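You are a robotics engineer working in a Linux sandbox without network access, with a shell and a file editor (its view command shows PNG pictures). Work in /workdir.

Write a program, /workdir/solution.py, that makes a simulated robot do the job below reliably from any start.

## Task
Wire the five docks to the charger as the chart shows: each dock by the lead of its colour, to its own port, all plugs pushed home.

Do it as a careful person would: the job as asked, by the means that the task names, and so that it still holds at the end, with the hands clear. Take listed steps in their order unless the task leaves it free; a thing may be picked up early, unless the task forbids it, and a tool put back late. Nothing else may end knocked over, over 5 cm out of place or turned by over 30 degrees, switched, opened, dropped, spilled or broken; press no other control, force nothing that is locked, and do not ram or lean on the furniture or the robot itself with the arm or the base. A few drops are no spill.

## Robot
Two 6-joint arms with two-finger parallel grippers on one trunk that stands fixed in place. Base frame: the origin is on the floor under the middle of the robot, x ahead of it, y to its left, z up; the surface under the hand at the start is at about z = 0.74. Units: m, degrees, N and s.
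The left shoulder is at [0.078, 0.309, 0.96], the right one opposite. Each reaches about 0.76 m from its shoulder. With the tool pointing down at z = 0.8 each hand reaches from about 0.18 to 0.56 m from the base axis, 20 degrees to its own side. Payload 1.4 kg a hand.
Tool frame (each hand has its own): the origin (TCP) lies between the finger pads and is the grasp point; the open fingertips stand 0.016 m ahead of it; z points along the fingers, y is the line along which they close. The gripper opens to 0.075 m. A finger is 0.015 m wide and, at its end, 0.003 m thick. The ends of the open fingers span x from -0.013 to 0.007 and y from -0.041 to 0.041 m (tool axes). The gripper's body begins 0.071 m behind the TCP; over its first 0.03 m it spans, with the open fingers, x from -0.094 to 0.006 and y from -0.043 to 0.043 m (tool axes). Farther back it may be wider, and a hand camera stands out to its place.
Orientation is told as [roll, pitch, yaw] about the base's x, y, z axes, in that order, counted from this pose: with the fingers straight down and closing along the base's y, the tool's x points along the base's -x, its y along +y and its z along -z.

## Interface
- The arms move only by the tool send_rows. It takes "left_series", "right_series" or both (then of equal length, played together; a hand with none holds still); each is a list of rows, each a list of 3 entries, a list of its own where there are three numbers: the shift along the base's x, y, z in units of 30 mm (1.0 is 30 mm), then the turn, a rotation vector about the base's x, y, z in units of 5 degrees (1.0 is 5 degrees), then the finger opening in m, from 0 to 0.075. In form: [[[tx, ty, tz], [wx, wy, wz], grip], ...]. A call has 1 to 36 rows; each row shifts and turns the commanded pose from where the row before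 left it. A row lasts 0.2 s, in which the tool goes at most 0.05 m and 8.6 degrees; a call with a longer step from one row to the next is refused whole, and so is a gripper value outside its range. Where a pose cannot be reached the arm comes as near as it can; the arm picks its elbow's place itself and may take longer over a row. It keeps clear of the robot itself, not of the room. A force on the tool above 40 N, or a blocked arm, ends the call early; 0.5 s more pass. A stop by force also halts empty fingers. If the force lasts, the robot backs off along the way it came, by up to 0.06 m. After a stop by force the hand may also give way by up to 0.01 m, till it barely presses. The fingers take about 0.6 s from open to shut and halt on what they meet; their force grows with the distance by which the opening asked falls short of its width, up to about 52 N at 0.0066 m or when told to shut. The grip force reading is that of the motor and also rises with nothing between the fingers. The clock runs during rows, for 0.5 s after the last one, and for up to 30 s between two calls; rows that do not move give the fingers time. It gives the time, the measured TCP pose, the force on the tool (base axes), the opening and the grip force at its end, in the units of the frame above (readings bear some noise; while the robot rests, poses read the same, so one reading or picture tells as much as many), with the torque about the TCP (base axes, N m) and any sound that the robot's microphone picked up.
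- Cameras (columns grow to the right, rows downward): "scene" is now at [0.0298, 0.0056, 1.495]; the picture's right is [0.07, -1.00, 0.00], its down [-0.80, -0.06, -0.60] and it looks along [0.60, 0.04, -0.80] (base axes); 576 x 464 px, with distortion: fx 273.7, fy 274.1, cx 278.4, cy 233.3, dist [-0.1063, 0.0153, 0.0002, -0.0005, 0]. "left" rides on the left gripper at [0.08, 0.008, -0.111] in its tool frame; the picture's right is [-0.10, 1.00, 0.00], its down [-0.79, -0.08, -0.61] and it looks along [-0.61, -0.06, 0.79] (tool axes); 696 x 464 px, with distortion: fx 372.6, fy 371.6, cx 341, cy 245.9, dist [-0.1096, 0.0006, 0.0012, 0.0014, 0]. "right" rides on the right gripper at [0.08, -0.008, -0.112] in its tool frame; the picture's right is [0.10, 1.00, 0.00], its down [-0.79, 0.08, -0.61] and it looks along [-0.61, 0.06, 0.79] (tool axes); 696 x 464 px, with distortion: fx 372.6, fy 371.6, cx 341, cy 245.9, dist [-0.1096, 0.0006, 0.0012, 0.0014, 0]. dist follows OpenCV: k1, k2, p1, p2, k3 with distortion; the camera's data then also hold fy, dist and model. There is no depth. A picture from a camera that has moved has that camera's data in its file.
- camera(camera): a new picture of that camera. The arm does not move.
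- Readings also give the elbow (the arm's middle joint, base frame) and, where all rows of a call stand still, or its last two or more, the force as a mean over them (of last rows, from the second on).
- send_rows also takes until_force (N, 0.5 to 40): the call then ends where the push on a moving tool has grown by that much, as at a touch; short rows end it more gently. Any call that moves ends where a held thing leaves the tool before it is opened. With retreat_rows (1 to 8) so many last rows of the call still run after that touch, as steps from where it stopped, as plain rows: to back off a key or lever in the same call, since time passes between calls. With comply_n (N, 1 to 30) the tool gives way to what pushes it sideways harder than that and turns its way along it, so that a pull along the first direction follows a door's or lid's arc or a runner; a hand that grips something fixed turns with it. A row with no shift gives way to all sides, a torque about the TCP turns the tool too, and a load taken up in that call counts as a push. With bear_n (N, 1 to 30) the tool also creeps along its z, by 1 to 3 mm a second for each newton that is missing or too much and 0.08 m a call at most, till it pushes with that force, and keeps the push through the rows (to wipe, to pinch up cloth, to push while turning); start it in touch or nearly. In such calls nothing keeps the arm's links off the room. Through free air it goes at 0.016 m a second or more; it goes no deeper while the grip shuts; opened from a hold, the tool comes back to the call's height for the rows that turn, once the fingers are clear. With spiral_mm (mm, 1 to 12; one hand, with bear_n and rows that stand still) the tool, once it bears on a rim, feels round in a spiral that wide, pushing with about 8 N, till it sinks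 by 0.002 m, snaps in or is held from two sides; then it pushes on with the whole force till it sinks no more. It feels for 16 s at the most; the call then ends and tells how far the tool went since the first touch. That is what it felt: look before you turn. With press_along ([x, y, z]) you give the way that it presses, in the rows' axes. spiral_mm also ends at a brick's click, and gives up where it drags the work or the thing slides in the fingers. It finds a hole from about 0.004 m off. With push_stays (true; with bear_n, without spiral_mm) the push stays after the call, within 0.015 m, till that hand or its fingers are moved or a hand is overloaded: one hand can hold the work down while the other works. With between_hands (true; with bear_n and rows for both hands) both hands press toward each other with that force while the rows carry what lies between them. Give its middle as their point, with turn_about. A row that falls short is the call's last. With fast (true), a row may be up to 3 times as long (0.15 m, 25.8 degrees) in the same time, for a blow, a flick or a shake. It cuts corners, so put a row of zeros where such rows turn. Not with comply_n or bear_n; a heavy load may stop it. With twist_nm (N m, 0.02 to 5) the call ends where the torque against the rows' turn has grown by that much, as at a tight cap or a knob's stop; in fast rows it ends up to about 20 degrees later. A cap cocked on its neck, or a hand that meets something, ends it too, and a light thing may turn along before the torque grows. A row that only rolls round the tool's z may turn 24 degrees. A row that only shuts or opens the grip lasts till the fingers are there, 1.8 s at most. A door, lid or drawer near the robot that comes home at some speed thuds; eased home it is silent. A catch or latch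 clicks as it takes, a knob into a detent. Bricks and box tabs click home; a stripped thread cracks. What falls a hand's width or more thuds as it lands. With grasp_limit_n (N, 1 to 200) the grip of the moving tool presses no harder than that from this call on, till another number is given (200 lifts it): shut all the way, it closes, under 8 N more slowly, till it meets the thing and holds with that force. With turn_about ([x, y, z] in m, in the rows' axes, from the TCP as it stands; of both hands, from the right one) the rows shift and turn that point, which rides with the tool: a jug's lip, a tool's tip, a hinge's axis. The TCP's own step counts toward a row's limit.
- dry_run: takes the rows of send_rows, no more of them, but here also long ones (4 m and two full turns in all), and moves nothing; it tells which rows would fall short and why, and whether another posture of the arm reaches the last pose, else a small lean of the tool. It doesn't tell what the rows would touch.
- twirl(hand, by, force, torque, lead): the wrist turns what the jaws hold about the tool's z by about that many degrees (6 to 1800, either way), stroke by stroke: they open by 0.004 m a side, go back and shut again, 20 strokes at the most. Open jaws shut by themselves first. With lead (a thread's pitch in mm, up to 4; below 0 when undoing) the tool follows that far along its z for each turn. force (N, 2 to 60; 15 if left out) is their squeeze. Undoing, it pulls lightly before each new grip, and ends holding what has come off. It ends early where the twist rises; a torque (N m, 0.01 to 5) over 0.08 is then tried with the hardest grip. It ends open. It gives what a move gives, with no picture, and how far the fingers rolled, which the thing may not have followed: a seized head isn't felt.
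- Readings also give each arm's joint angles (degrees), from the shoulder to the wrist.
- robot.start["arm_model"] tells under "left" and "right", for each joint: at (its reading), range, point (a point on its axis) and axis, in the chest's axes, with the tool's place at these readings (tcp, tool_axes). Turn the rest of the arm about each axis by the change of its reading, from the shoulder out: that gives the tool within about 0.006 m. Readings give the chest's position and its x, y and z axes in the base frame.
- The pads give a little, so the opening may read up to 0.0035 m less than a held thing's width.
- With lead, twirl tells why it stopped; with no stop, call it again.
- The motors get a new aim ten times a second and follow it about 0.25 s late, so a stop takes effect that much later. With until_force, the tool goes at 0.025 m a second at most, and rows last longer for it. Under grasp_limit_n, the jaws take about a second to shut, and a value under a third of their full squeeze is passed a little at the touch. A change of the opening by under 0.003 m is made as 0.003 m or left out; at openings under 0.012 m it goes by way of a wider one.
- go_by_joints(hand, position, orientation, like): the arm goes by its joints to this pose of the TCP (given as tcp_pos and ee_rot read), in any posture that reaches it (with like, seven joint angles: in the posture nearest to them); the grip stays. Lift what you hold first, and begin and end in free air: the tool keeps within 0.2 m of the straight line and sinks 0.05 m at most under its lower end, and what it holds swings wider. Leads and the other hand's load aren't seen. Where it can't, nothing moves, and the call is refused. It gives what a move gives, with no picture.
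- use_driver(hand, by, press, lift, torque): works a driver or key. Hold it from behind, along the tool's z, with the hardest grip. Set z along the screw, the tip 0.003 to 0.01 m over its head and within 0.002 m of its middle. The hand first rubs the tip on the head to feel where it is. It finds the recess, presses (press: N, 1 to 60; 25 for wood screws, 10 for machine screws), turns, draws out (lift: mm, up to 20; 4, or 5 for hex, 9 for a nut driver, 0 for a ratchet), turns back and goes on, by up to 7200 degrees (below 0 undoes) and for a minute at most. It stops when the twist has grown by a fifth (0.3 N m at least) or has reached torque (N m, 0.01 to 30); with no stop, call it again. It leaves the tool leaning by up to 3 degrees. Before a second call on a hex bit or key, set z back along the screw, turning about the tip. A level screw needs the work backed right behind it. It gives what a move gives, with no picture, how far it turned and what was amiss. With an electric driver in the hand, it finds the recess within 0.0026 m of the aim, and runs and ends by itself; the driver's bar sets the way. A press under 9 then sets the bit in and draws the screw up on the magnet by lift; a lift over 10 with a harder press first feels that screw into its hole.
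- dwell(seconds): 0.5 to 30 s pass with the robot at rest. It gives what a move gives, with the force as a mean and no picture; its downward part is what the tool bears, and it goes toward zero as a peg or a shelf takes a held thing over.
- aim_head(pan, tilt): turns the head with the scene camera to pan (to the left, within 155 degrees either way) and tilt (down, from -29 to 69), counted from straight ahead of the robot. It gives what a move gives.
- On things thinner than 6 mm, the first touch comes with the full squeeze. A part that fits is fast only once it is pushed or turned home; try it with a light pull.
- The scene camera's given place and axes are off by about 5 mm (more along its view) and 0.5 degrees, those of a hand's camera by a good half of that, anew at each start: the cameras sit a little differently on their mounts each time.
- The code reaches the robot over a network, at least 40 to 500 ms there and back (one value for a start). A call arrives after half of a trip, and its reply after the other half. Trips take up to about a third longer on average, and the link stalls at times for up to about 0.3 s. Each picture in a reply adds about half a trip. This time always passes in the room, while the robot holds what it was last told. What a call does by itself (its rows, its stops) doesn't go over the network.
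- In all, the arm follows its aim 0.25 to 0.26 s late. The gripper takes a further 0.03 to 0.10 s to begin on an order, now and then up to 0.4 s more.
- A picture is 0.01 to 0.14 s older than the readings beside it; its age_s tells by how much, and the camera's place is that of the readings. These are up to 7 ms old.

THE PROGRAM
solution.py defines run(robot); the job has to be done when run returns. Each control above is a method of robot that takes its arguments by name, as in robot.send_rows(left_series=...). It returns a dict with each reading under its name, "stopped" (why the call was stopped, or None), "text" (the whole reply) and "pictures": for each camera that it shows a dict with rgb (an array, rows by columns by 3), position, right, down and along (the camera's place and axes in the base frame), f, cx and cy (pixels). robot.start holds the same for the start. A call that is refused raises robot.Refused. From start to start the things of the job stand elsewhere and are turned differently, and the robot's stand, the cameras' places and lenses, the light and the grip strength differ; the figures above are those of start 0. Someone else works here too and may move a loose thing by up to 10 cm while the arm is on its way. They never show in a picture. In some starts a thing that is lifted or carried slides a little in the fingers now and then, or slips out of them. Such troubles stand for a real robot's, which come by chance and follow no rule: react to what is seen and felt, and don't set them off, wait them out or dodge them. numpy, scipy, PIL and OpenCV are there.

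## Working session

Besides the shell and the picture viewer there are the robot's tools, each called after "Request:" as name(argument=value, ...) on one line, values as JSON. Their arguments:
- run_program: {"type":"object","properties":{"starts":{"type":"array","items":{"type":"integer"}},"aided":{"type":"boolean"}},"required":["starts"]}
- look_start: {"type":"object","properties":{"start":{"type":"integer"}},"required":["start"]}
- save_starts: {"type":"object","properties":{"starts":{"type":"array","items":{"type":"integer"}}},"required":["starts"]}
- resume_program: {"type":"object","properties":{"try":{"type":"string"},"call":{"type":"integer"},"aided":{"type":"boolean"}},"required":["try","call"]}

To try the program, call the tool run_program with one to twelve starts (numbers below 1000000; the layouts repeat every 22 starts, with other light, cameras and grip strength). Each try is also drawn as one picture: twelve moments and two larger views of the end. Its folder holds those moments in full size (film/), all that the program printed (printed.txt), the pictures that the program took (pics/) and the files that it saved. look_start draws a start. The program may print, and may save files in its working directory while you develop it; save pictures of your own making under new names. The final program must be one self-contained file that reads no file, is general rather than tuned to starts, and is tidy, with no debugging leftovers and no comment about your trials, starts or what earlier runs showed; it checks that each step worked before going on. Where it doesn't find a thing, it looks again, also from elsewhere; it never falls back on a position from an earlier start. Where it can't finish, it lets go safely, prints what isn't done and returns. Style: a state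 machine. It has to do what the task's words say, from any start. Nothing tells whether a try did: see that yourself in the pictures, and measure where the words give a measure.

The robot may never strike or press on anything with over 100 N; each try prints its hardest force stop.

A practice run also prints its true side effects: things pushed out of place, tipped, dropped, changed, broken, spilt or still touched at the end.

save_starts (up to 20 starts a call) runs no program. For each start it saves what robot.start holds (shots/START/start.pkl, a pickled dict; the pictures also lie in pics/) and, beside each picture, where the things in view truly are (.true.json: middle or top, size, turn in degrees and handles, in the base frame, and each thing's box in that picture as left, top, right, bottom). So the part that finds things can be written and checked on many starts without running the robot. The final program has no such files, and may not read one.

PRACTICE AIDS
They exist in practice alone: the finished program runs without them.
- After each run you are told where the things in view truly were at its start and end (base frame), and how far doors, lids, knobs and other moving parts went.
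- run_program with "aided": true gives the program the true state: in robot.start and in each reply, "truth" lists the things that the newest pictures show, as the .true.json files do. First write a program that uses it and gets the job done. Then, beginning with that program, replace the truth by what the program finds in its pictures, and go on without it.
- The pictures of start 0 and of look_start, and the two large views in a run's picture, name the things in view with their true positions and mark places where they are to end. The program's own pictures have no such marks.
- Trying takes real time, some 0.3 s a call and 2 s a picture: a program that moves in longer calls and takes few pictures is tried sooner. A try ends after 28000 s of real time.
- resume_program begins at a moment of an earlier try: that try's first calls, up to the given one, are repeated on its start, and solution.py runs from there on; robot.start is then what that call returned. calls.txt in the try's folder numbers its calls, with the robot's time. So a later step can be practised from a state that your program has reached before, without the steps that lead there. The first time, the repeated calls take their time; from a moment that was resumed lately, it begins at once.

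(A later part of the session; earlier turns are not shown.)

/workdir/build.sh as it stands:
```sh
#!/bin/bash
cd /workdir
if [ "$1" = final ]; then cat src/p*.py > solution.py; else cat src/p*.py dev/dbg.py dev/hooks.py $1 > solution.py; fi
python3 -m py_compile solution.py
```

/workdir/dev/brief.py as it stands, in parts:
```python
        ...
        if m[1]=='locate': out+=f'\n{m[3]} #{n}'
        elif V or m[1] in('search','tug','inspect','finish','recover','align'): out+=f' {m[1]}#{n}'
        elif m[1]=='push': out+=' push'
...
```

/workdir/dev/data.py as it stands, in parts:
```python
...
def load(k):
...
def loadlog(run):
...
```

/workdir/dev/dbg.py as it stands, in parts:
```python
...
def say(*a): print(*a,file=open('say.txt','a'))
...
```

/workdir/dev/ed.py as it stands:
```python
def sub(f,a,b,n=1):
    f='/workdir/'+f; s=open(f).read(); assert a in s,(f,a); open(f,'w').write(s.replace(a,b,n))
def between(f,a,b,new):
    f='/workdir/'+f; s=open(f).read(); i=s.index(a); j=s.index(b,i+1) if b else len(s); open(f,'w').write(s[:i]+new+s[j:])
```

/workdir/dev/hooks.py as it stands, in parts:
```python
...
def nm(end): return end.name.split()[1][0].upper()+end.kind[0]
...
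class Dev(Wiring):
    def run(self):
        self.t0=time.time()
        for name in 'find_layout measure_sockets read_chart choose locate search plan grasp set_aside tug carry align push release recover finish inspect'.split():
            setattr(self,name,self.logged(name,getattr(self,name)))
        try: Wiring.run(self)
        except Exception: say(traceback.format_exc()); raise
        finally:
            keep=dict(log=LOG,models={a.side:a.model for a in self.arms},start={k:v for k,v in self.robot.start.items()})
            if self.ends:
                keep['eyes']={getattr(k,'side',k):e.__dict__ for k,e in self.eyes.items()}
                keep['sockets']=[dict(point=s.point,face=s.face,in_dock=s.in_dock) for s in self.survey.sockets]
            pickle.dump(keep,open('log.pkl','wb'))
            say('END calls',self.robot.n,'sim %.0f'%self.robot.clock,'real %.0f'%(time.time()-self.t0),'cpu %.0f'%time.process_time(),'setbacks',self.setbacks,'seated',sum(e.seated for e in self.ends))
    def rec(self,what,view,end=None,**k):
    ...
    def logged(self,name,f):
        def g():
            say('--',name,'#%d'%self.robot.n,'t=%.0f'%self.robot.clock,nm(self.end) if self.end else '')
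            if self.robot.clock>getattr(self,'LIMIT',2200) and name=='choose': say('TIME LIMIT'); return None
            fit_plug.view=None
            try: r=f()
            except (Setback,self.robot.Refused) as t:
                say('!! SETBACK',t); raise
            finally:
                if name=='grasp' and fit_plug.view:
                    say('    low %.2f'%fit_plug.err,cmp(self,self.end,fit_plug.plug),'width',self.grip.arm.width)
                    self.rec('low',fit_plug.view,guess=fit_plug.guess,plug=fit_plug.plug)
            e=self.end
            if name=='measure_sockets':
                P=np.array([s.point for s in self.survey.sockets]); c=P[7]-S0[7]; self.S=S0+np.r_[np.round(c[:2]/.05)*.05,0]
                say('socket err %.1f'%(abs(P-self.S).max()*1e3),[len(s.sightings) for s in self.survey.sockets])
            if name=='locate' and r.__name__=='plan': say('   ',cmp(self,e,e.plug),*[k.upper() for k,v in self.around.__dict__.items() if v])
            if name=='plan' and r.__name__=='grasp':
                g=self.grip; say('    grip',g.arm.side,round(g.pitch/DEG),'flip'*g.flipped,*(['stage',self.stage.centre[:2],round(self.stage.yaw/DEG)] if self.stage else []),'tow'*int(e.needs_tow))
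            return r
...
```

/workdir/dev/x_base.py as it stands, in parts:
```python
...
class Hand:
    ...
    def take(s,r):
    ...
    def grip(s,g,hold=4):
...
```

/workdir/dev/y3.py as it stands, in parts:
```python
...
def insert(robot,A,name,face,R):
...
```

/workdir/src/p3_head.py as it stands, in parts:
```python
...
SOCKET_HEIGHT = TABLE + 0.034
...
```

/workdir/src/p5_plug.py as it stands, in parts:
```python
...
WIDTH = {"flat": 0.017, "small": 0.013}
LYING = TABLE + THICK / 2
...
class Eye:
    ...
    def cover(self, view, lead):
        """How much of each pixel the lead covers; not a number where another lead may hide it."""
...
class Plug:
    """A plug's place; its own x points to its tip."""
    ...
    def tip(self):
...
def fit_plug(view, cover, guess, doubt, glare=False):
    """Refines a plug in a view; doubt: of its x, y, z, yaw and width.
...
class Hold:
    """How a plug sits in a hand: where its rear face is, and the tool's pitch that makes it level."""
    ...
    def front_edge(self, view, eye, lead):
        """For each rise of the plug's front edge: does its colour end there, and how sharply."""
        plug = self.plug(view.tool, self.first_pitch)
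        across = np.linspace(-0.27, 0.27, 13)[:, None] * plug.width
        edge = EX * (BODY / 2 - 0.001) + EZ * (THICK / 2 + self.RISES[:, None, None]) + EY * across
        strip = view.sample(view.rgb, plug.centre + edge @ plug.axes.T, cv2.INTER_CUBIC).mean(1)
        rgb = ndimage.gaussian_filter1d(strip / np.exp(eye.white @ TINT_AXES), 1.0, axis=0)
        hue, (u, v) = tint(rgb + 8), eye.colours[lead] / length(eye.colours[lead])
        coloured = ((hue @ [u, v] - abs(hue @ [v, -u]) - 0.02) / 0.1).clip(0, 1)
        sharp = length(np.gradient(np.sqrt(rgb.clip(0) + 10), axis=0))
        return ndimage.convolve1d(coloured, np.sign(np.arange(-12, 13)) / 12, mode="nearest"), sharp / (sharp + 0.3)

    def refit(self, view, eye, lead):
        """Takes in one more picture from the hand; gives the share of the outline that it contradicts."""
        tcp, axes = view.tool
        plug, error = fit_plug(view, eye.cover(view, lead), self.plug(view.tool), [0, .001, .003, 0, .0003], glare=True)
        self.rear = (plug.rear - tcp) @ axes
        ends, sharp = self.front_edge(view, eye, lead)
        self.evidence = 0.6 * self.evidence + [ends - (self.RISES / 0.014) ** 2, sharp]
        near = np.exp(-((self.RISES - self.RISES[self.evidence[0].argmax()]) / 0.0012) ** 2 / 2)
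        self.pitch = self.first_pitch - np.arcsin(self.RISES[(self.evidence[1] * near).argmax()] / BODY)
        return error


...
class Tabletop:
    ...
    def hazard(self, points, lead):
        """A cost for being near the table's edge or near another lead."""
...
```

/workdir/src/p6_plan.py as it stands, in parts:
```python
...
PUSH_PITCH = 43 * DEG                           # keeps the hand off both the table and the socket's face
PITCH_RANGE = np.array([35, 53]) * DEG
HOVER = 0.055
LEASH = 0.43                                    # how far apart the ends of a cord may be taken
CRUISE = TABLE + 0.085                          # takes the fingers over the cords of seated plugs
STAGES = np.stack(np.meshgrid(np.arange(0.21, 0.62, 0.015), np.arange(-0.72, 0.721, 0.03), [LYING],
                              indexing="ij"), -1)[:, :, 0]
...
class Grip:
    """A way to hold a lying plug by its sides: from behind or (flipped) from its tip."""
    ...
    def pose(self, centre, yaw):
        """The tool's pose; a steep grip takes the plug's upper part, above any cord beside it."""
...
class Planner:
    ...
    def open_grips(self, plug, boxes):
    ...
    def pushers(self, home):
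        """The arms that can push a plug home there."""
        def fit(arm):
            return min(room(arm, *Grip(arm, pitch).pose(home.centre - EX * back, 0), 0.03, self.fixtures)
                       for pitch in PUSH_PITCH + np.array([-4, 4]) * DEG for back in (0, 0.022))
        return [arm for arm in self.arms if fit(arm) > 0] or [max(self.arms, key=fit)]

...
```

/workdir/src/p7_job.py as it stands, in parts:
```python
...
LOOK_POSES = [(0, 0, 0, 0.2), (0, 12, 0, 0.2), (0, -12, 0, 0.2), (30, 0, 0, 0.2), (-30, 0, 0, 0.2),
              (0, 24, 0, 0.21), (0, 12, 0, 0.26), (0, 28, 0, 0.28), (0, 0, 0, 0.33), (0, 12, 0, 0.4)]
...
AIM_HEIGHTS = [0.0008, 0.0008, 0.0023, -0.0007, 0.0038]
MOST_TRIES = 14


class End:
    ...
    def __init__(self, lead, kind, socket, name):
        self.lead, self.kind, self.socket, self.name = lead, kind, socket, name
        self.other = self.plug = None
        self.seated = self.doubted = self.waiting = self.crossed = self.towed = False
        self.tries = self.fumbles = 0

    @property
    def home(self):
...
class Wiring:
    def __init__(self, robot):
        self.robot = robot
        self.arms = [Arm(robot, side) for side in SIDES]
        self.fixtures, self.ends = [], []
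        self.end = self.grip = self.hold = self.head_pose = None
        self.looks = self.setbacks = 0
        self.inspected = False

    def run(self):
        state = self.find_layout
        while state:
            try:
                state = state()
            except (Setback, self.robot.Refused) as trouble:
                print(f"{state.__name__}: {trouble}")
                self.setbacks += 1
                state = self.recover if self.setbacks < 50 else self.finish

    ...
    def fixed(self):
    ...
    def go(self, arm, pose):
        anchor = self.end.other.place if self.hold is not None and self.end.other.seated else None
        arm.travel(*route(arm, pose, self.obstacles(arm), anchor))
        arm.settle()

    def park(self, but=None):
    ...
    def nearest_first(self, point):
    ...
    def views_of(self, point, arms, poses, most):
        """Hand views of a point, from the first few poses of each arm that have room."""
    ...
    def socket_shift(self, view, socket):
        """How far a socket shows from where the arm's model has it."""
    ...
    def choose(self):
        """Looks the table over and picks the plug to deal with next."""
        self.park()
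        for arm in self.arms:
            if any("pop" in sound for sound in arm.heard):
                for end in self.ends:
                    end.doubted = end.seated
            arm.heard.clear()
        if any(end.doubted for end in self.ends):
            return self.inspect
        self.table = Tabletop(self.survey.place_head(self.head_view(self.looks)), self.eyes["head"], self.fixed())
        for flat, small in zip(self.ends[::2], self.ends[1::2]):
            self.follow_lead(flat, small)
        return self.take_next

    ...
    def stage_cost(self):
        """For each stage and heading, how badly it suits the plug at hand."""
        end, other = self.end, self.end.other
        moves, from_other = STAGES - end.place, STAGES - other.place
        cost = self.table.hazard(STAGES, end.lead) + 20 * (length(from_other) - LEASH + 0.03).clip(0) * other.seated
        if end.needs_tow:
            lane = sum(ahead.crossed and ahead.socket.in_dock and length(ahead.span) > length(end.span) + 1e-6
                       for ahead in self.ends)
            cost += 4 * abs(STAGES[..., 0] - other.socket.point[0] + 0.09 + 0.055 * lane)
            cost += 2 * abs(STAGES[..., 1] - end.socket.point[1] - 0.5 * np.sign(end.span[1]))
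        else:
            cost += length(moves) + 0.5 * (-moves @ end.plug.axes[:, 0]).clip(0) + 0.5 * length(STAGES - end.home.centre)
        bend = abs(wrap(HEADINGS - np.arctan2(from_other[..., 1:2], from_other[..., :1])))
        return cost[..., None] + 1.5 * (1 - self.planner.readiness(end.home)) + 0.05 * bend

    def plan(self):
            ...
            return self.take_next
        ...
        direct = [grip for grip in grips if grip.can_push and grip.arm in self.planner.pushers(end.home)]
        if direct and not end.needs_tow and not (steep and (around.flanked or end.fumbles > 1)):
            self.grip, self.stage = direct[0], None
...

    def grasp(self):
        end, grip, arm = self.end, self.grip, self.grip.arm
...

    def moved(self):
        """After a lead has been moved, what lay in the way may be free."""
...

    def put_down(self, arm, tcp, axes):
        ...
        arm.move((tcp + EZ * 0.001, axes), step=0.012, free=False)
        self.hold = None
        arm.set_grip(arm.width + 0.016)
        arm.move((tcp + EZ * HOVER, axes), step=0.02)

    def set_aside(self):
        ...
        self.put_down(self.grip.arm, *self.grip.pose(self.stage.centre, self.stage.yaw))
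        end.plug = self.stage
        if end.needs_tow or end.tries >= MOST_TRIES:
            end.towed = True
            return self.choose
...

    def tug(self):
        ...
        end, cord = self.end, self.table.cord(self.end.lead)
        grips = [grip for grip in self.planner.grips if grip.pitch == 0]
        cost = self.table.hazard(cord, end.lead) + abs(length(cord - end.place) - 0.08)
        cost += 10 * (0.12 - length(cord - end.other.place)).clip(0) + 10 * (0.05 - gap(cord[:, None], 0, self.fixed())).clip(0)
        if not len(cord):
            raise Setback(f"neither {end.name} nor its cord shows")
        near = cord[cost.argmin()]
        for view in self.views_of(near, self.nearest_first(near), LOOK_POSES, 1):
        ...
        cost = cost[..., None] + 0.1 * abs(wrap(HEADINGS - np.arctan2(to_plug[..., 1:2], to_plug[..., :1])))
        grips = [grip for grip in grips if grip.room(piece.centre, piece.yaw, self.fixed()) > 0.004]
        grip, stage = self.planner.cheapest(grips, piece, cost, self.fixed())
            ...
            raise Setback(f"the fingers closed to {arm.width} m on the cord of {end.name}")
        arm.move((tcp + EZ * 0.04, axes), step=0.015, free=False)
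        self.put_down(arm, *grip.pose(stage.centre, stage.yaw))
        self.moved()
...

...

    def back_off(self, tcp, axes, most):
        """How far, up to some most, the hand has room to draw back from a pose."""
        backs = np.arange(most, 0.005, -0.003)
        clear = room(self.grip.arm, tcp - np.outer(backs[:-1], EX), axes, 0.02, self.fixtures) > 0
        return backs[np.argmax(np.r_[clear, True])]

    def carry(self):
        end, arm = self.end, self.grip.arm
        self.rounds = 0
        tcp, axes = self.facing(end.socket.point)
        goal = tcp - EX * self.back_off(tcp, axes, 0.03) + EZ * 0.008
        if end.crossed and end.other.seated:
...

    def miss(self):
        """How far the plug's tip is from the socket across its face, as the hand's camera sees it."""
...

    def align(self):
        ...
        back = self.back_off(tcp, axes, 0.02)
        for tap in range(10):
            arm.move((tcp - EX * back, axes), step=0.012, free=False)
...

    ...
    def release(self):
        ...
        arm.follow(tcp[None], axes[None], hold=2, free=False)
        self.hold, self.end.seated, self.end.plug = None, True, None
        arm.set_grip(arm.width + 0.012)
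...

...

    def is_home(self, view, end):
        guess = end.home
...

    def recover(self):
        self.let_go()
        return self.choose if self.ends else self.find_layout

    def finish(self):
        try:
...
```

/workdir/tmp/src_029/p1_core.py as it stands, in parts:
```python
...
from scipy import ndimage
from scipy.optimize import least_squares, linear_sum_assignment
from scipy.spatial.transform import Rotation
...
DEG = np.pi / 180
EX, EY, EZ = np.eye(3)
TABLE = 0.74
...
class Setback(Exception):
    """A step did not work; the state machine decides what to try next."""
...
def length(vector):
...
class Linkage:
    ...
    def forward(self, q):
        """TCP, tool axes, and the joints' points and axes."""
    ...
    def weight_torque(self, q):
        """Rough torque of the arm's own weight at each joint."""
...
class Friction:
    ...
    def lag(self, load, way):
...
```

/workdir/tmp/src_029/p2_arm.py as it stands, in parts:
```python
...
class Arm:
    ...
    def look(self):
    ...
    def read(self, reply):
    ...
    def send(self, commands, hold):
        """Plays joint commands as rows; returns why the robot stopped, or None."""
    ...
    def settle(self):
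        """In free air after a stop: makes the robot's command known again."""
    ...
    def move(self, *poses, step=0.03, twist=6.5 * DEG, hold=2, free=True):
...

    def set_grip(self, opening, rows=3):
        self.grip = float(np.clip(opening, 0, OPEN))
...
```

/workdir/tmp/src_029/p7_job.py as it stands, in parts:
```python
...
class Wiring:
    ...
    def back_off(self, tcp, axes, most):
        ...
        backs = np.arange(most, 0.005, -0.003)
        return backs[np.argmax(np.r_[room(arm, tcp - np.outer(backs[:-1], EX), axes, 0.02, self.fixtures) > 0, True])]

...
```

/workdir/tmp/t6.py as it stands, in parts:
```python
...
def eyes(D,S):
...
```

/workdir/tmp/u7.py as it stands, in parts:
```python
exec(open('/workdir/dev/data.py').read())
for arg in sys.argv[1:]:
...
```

View /workdir/tmp/a.png

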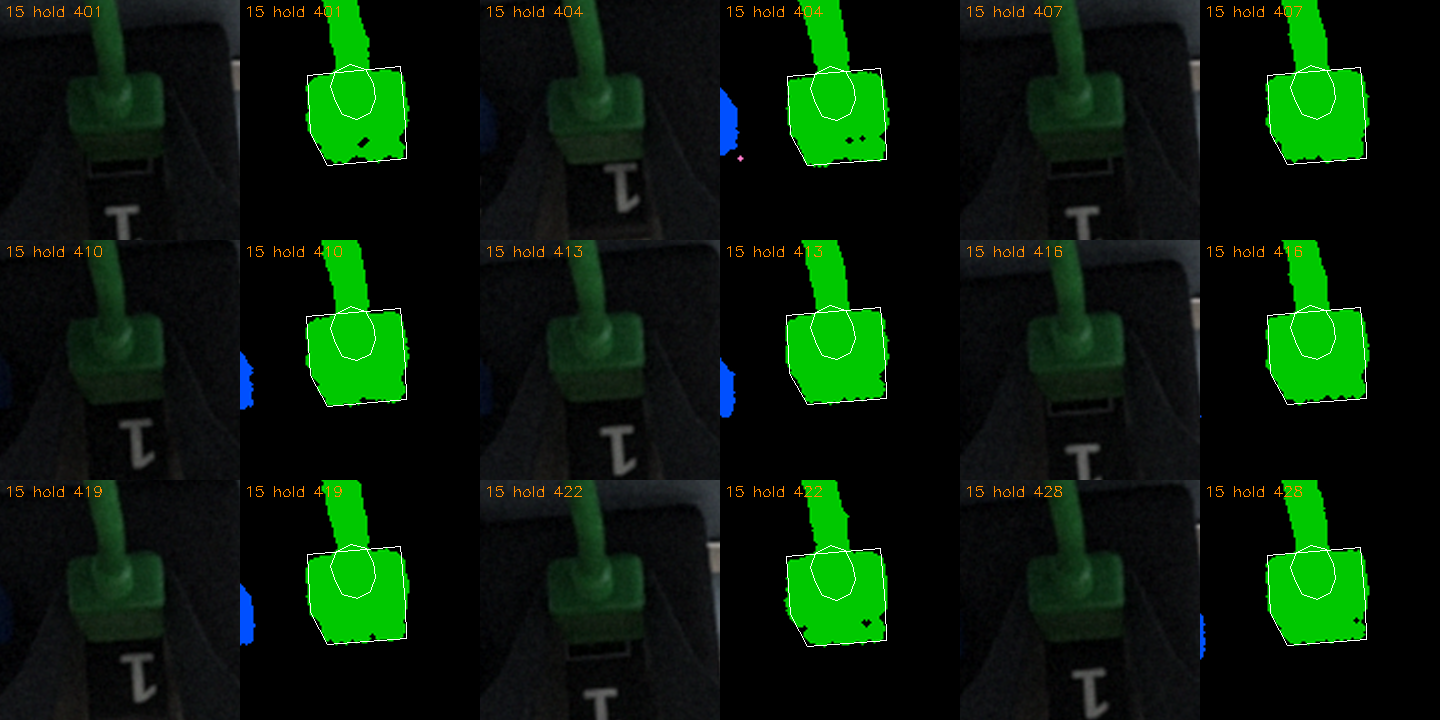

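```bash
cd /workdir && python3 dev/brief.py 030_start15 253 280 -v | sed 's/hold #/\nhold #/g' | cut -c1-220; python3 tmp/u7.py 030_start15:256-279; grep -n "" runs/030_start15/calls.txt | sed -n '259,266p' | cut -c1-300; python3 - <<'E'
import pickle
D=pickle.load(open('/workdir/runs/030_start15/log.pkl','rb'))
for r in D['log']:
    if r['what']=='hold' and 250<r['n']<280: print(r['n'],r['truth']['centre'],r['truth']['yaw'],r['truth']['tilt'],{k:v for k,v in r['truth'].items() if k not in('centre','yaw','tilt','name','box','size')})
E
```

```text
 align#253 
hold #256 0.08 [11.2 -0.1 5.4] lp 41 tilt 0 true -1 miss [-2.1 1.1] true [0 -2 0.6] shift [-0.4 -0.3] score 0.82 
hold #259 0.08 [11.2 -0.1 5.4] lp 41 tilt 0 true -1 miss [-0.1 0.4] true [1 -0 -0.4] shift [-0.3 -0.3] score 0.84 push#259 
hold #261 0.08 [11.2 -0.1 5.3] lp 42 tilt 0 true 0 miss [-0.4 1.1] true [5 -0 0] shift [0.3 -0.8] score 0.84 
hold #263 0.08 [11.2 -0.1 5.3] lp 42 tilt -0 true -1 miss [-0.5 1.2] true [5 -0 -0.4] shift [0.3 -0.6] score 0.83 STOP r11 r 40 N 
hold #265 0.08 [11.2 -0 5.3] lp 42 tilt -1 true -2 miss [-0.5 1.4] true [5 -0 0.2] shift [-0.9 0.5] score 0.80 align#265 
hold #268 0.08 [11.3 -0.1 5.4] lp 42 tilt 1 true 0 miss [-0.6 1.1] true [5 -0 0] shift [-0.5 -0.3] score 0.83 
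hold #271 0.08 [11.2 -0.1 5.4] lp 42 tilt 0 true 0 miss [-0.7 1] true [4 -0 0] shift [-0.7 -0.2] score 0.82 push#271 STOP r10 r 40 N 
hold #273 0.08 [11.1 0 5.2] lp 42 tilt -2 true -2 miss [-0.6 1.3] true [5 -0 0.2] shift [-0.5 0.2] score 0.81 STOP r11 r 40 N 
hold #275 0.08 [11.1 -0 5.3] lp 42 tilt -2 true -3 miss [-0.7 1.1] true [5 -0 -0.2] shift [-0.5 0.3] score 0.82 STOP r11 r 40 N *snap release#276 choose#280
approach dq [-1.67  3.19 -6.22  2.13 -0.83 -1.69] q [ 48.  62.  47.  42. 120.  40.]
mm/deg [[-6.9, 8.0, 0.0], [-2.2, -2.5, -10.1], [-3.7, -4.1, -6.1], [-2.7, -3.1, -1.9], [1.9, -2.6, 1.2], [0.1, 0.6, 0.0]]
256 [0. 0. 0. 0. 0. 0.] [-1.   1.  -1.   1.  -0.9 -0.9] [ 1.4 -2.4  1.2]
259 [ 0.04  0.6  -1.04  0.47 -0.09 -0.03] [-1.   1.  -1.   1.  -0.5 -0.7] [ 2.  -0.4  0.4]
261 [-0.11  1.16 -1.99  0.66 -0.04  0.11] [-1.  1. -1.  1. -1.  1.] [ 4.9  0.  -0.2]
263 [-0.17  1.79 -3.56  2.14 -0.13  0.05] [-1.   1.  -1.   1.  -0.9  1. ] [ 5.4  0.1 -0. ]
265 [-0.48  2.17 -4.97  3.72 -0.86  0.12] [-0.6  0.8 -0.5  1.  -1.   1. ] [ 6.7 -1.1  0.8]
268 [-0.12  1.2  -1.9   0.39  0.49  0.33] [-1.   1.  -1.   1.  -0.6 -1. ] [ 6.2 -0.9 -0. ]
271 [-0.03  1.39 -2.4   1.06  0.73  0.4 ] [-1.   1.  -1.   1.  -0.9 -0.7] [ 5.6 -1.2  0.2]
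273 [-0.3   3.49 -7.89  6.56 -0.29  0.63] [-0.7  1.  -1.   1.  -0.7  1. ] [ 5.9 -0.9  0.6]
275 [-0.45  3.48 -8.01  6.64 -0.83  0.16] [-0.7  0.9 -0.7  1.  -1.   0.8] [ 6.3 -0.9  0.3]
259:259 587.6 s camera
260:260 592.5 s send_rows
261:261 592.8 s camera
262:262 598.6 s send_rows
263:263 598.8 s camera
264:264 602.3 s send_rows
265:265 602.5 s camera
266:266 605.3 s send_rows
253 [0.461, 0.094, 0.78] -90.0 91 {'foot_top_z': [0.774, 0.786]}
256 [0.492, 0.093, 0.775] -90.0 89 {'foot_top_z': [0.769, 0.781]}
259 [0.493, 0.095, 0.774] -90.0 89 {'foot_top_z': [0.768, 0.78]}
261 [0.497, 0.095, 0.774] -90.0 90 {'foot_top_z': [0.768, 0.78]}
263 [0.497, 0.095, 0.774] -90.0 89 {'foot_top_z': [0.768, 0.78]}
265 [0.497, 0.095, 0.775] -90.0 88 {'foot_top_z': [0.768, 0.781]}
268 [0.497, 0.095, 0.774] -90.0 90 {'foot_top_z': [0.768, 0.78]}
271 [0.496, 0.095, 0.774] -90.0 90 {'foot_top_z': [0.768, 0.78]}
273 [0.497, 0.095, 0.775] -90.0 88 {'foot_top_z': [0.768, 0.782]}
275 [0.497, 0.095, 0.775] -90.0 87 {'foot_top_z': [0.768, 0.782]}
```

```bash
cd /workdir && cp -r src tmp/src_030 && cat > tmp/e1.py <<'E'
import sys; sys.path.insert(0,'/workdir/dev')
from ed import *
P5,P6,P7='src/p5_plug.py','src/p6_plan.py','src/p7_job.py'
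sub(P5,"""        coloured = ((hue @ [u, v] - abs(hue @ [v, -u]) - 0.02) / 0.1).clip(0, 1)
""","""        noise = 0.02 + 1 / (abs(rgb).mean(1) + 2)
        coloured = ((hue @ [u, v] - abs(hue @ [v, -u]) / 2 - noise) / 0.05).clip(0, 1)
""")
sub(P5,"argmax()]) / 0.0012)","argmax()]) / 0.0015)")
sub(P6,"""        return [arm for arm in self.arms if fit(arm) > 0] or [max(self.arms, key=fit)]""",
"""        near = [arm for arm in self.arms if abs(arm.linkage.base[1] - home.centre[1]) < PUSH_REACH]
        return [arm for arm in near if fit(arm) > 0] or [max(self.arms, key=fit)]""")
sub(P6,"HOVER = 0.055\n","PUSH_REACH = 0.38                               # an arm pushes badly farther to the side of its shoulder\nHOVER = 0.055\n")

sub(P7,"        self.tries = self.fumbles = 0\n","        self.tries = self.fumbles = 0\n        self.stages = []\n")
sub(P7,"self.end = self.grip = self.hold = self.head_pose = None","self.end = self.grip = self.hold = self.taken = self.head_pose = None")
sub(P7,"""        self.inspected = False

    def run(self):""","""        self.inspected = False
        self.troubles = Setback, robot.Refused, ValueError, IndexError, cv2.error

    def run(self):""")
sub(P7,"except (Setback, self.robot.Refused) as trouble:","except self.troubles as trouble:",3)
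sub(P7,"if self.hold is not None and self.end.other.seated else None","if self.taken and self.end.other.seated else None")
sub(P7,"""            cost += length(moves) + 0.5 * (-moves""","""            cost += sum(0.6 * (length(STAGES - used.centre) < 0.05) for used in end.stages)
            cost += length(moves) + 0.5 * (-moves""")
sub(P7,"""        if direct and not end.needs_tow and not (steep and (around.flanked or end.fumbles > 1)):""",
"""        awkward = around.flanked and len(end.stages) < 3 or end.fumbles > 1
        if direct and not end.needs_tow and not (steep and awkward):""")
between(P7,"    def grasp(self):","    def moved(self):",'''    def take(self, grip, guess):
        """Shuts the fingers on a plug, after a last look from just above it."""
        end, arm = self.end, grip.arm
        self.park(but=arm)
        arm.grip = WIDTH[end.kind] + 0.012
        tcp, axes = grip.pose(guess.centre, guess.yaw)
        self.go(arm, (tcp + EZ * HOVER, axes))
        arm.move((tcp + EZ * 0.025, axes), step=0.015)
        view = arm.look()
        along, up = (0.004, 0) if grip.pitch < 20 * DEG else (0.0003, 0.002)
        plug, error = fit_plug(view, self.eyes[arm].cover(view, end.lead), guess,
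                               [along, 0.005, up, 3 * DEG, 0.001], glare=not grip.steep)
        if error > 0.3:
            raise Setback(f"{end.name} does not lie where it was seen")
        tcp, axes = grip.pose(plug.centre, plug.yaw)
        arm.move((tcp + EZ * 0.015, axes), (tcp, axes), step=0.008, free=False)
        arm.set_grip(0, 4)
        if not (0.009 if self.stage else WIDTH[end.kind] - 0.003) < arm.width < WIDTH[end.kind] + 0.001:
            raise Setback(f"the fingers closed to {arm.width} m on {end.name}")
        end.plug, plug.width = plug, WIDTH[end.kind]
        self.grip, self.hold, self.taken, self.rounds = grip, Hold(plug, arm.pose), (arm, tcp, axes), 0

    def grasp(self):
        self.take(self.grip, self.end.plug)
        arm, _, axes = self.taken
        arm.move((arm.pose[0] + EZ * 0.04, axes), step=0.015, free=False)
        self.moved()
        return self.set_aside if self.stage else self.carry

''')
sub(P7,"""        self.hold = None
        arm.set_grip(arm.width + 0.016)
        arm.move((tcp + EZ * HOVER""","""        self.taken = None
        arm.set_grip(arm.width + 0.016)
        arm.move((tcp + EZ * HOVER""")
sub(P7,"        end.plug = self.stage\n","        end.plug = self.stage\n        end.stages.append(self.stage)\n")
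sub(P7,"""        grips = [grip for grip in self.planner.grips if grip.pitch == 0]
        cost = self.table.hazard(cord""","""        if not len(cord):
            raise Setback(f"neither {end.name} nor its cord shows")
        cost = self.table.hazard(cord""")
sub(P7,"""        if not len(cord):
            raise Setback(f"neither {end.name} nor its cord shows")
        near = cord""","        near = cord")
sub(P7,"grips = [grip for grip in grips if grip.room(piece.centre, piece.yaw, self.fixed()) > 0.004]","grips = [grip for grip in self.planner.open_grips(piece, self.fixed()) if grip.pitch == 0]")
sub(P7,"""        arm.move((tcp + EZ * 0.04, axes), step=0.015, free=False)
        self.put_down(arm, *grip.pose(stage""","""        self.taken = arm, tcp, axes
        arm.move((tcp + EZ * 0.04, axes), step=0.015, free=False)
        self.put_down(arm, *grip.pose(stage""")
sub(P7,"        self.rounds = 0\n        tcp, axes = self.facing","        tcp, axes = self.facing")
sub(P7,"for tap in range(10):","for tap in range(14):")
sub(P7,"self.hold, self.end.seated, self.end.plug = None, True, None","self.taken, self.end.seated, self.end.plug = None, True, None")
between(P7,"    def is_home(self","    def recover(self):",'''    def standing_out(self, view, end):
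        """How far a plug stands out from its place in its socket; without end if it is not there."""
        guess = end.home
        try:
            guess.centre += self.socket_shift(view, end.socket)
        except Setback:
            return np.inf
        plug, error = fit_plug(view, self.eyes[view.arm].cover(view, end.lead), guess, [0.003, 0.001, 0, 0, 0], glare=True)
        return guess.centre[0] - plug.centre[0] if error < 0.35 else np.inf

    def inspect(self):
        """Looks at each plug that may or may not be home."""
        for end in sorted(self.ends, key=lambda end: end.socket.point[1]):
            if not end.doubted:
                continue
            out = np.inf
            for view in self.views_of(end.home.centre, self.nearest_first(end.home.centre), LOOK_POSES[5:], 2):
                out = min(out, self.standing_out(view, end))
                for near in self.ends:
                    if near is not end and near.doubted and near.seated and length(near.place - end.place) < 0.1:
                        near.doubted = self.standing_out(view, near) > PROUD
                if out < PROUD:
                    break
            end.doubted, end.seated = False, out < PROUD
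            if not end.seated:
                print(f"{end.name} is not home")
                if out < 0.012 and end.tries < MOST_TRIES:
                    self.end, end.plug = end, Plug(end.home.centre - EX * out, 0, WIDTH[end.kind])
                    return self.reseat
        return self.choose

    def reseat(self):
        """Takes a plug that hangs in its socket, to push it home from there."""
        end = self.end
        end.tries += 1
        self.stage, self.inspected = None, False
        self.take(Grip(self.planner.pushers(end.home)[0], PUSH_PITCH), end.plug)
        arm, tcp, axes = self.taken
        self.aim = tcp + EZ * (SOCKET_HEIGHT - end.plug.centre[2]), axes
        self.taken = arm, tcp - EX * 0.06 - EZ * (end.plug.centre[2] - LYING), axes
        return self.push

    def let_go(self):
        """Sets down what a hand holds, opens the fingers and lifts the hands off the table."""
        if self.taken and self.taken[0].width > 0.001:
            arm = self.taken[0]
            try:
                tcp, axes = arm.pose
                if length(tcp - self.end.home.centre) < 0.03:
                    arm.move((tcp - EX * self.back_off(arm, tcp, axes, 0.03), axes), step=0.012, free=False)
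                if tcp[2] > TABLE + 0.022:
                    arm.settle()
                    self.put_down(*self.taken)
            except self.troubles as trouble:
                print(f"setting down: {trouble}")
        self.taken = None
        for arm in self.arms:
            if arm.grip < 0.005:
                arm.set_grip(arm.width + 0.014)
            if arm.pose[0][2] < TABLE + HOVER:
                arm.rise(0.045)
            arm.settle()

''')
sub(P7,"""    def recover(self):
        self.let_go()
""","""    def recover(self):
        if self.end and any(length(arm.pose[0] - self.end.home.centre) < 0.03 for arm in self.arms):
            self.end.doubted = True
        self.let_go()
""")
sub(P7,"def back_off(self, tcp, axes, most):","def back_off(self, arm, tcp, axes, most):")
sub(P7,"room(self.grip.arm, tcp - np.outer(backs","room(arm, tcp - np.outer(backs")
sub(P7,"self.back_off(tcp, axes,","self.back_off(arm, tcp, axes,",9)
sub(P7,"MOST_TRIES = 14\n","PROUD = 0.0022                                  # a plug that stands out farther is not home\nMOST_TRIES = 14\n")
sub(P7,"""        if any(end.doubted for end in self.ends):
            return self.inspect""","""        if any(end.doubted for end in self.ends):
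            return self.inspect""")
sub(P7,"                    end.doubted = end.seated\n            arm.heard.clear()","                    end.doubted |= end.seated\n            arm.heard.clear()")
sub('src/p2_arm.py',"    def set_grip(self",'''    def rise(self, height):
        """Lifts the hand from wherever it is, as straight as the joints' limits allow."""
        q, commands = self.q, []
        for _ in range(4):
            tcp, _, points, hinges = self.linkage.forward(q)
            rates = np.hstack([np.cross(hinges, tcp - points), 0.05 * hinges]).T
            room = (self.linkage.limits - q[:, None]) * 0.5 + [0.2 * DEG, -0.2 * DEG]
            q = q + lsq_linear(rates, np.r_[EZ * height / 4, 0, 0, 0], room.clip(-8 * DEG, 8 * DEG).T).x
            commands.append(q + self.friction.lag(self.linkage.weight_torque(q), np.sign(q - self.q)))
        reply = self.send(np.array(commands), 2)
        self.read(reply)
        if reply["stopped"]:
            self.command = self.q.copy()

    def set_grip(self''')
sub('src/p1_core.py',"import least_squares, linear_sum_assignment","import least_squares, lsq_linear")
H='dev/hooks.py'
sub(H,"recover finish inspect'","recover finish inspect reseat'")
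between(H,"    def is_home(","    def miss(",'''    def standing_out(self,view,end):
        r=Wiring.standing_out(self,view,end); self.rec('home',view,end,guess=fit_plug.guess,plug=fit_plug.plug)
        say('   ',nm(end),'%.2f %.1f'%(fit_plug.err,r*1e3),'' if r<PROUD else 'OUT'); return r
''')
sub(H,"""            except (Setback,self.robot.Refused) as t:
                say('!! SETBACK',t); raise""","""            except (Setback,self.robot.Refused) as t:
                say('!! SETBACK',t); raise
            except Exception:
                say('!! ERROR',traceback.format_exc()); raise""")
sub(H,"if name=='grasp' and","if name in('grasp','reseat') and")
sub('dev/brief.py',"'recover','align')","'recover','align','reseat')")
E
python3 tmp/e1.py && grep -n "linear_sum" src/*; ./build.sh && grep -n "self.hold\b" src/p7_job.py | head -30
```

```text
66:        self.end = self.grip = self.hold = self.taken = self.head_pose = None
351:        self.grip, self.hold, self.taken, self.rounds = grip, Hold(plug, arm.pose), (arm, tcp, axes), 0
427:        if arm.width < 0.008 or self.hold.refit(view, self.eyes[arm], self.end.lead) > 0.35:
433:        axes = tool_axes(0, np.clip(self.hold.pitch, *PITCH_RANGE))
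434:        return tip - self.hold.plug((np.zeros(3), axes)).tip, axes
459:        tip = view.on_plane(view.project(self.hold.plug(view.tool).tip), 0, socket.point[0])
474:            if abs(self.hold.pitch - np.clip(self.hold.pitch, *PITCH_RANGE)) > 3 * DEG and tap:
483:            if abs(self.hold.plug((tcp, axes)).tilt) > 3 * DEG:
484:                tcp, axes = self.facing(self.hold.plug((tcp, axes)).tip)
493:        mouth = self.hold.plug(arm.pose).tip[0]
501:            if abs(self.miss()).max() > 0.002 and self.hold.plug(arm.pose).tip[0] < mouth + 0.003:
```

```bash
cd /workdir && python3 - <<'E'
import sys; sys.path.insert(0,'/workdir/dev')
from ed import *
sub('src/p7_job.py',"self.aim = tcp + EZ * (SOCKET_HEIGHT - end.plug.centre[2]), axes","self.aim = tcp + EX * (end.socket.point[0] - end.plug.tip[0]), axes")
E
./build.sh && python3 - <<'E'
exec(open('/workdir/dev/data.py').read())
D=loadlog('030_start15')
A=D['arms']['left']
for r in D['log']:
    if r['what']=='low' and r['side']=='left':
        A.q=r['view'].q; A.command=A.q; break
class R:
    def send_rows(s,**k): print(np.round([r[0]+r[1] for r in k['left_series']],2)); raise SystemExit
A.robot=R(); A.rise(0.045)
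E
```

```text
[[ 0.1   0.14  0.52  0.16 -0.09  0.07]
 [-0.01 -0.01  0.38  0.   -0.    0.  ]
 [-0.02 -0.01  0.38  0.   -0.   -0.  ]
 [-0.02 -0.01  0.38  0.   -0.   -0.  ]
 [ 0.    0.    0.    0.    0.    0.  ]
 [ 0.    0.    0.    0.    0.    0.  ]]
```

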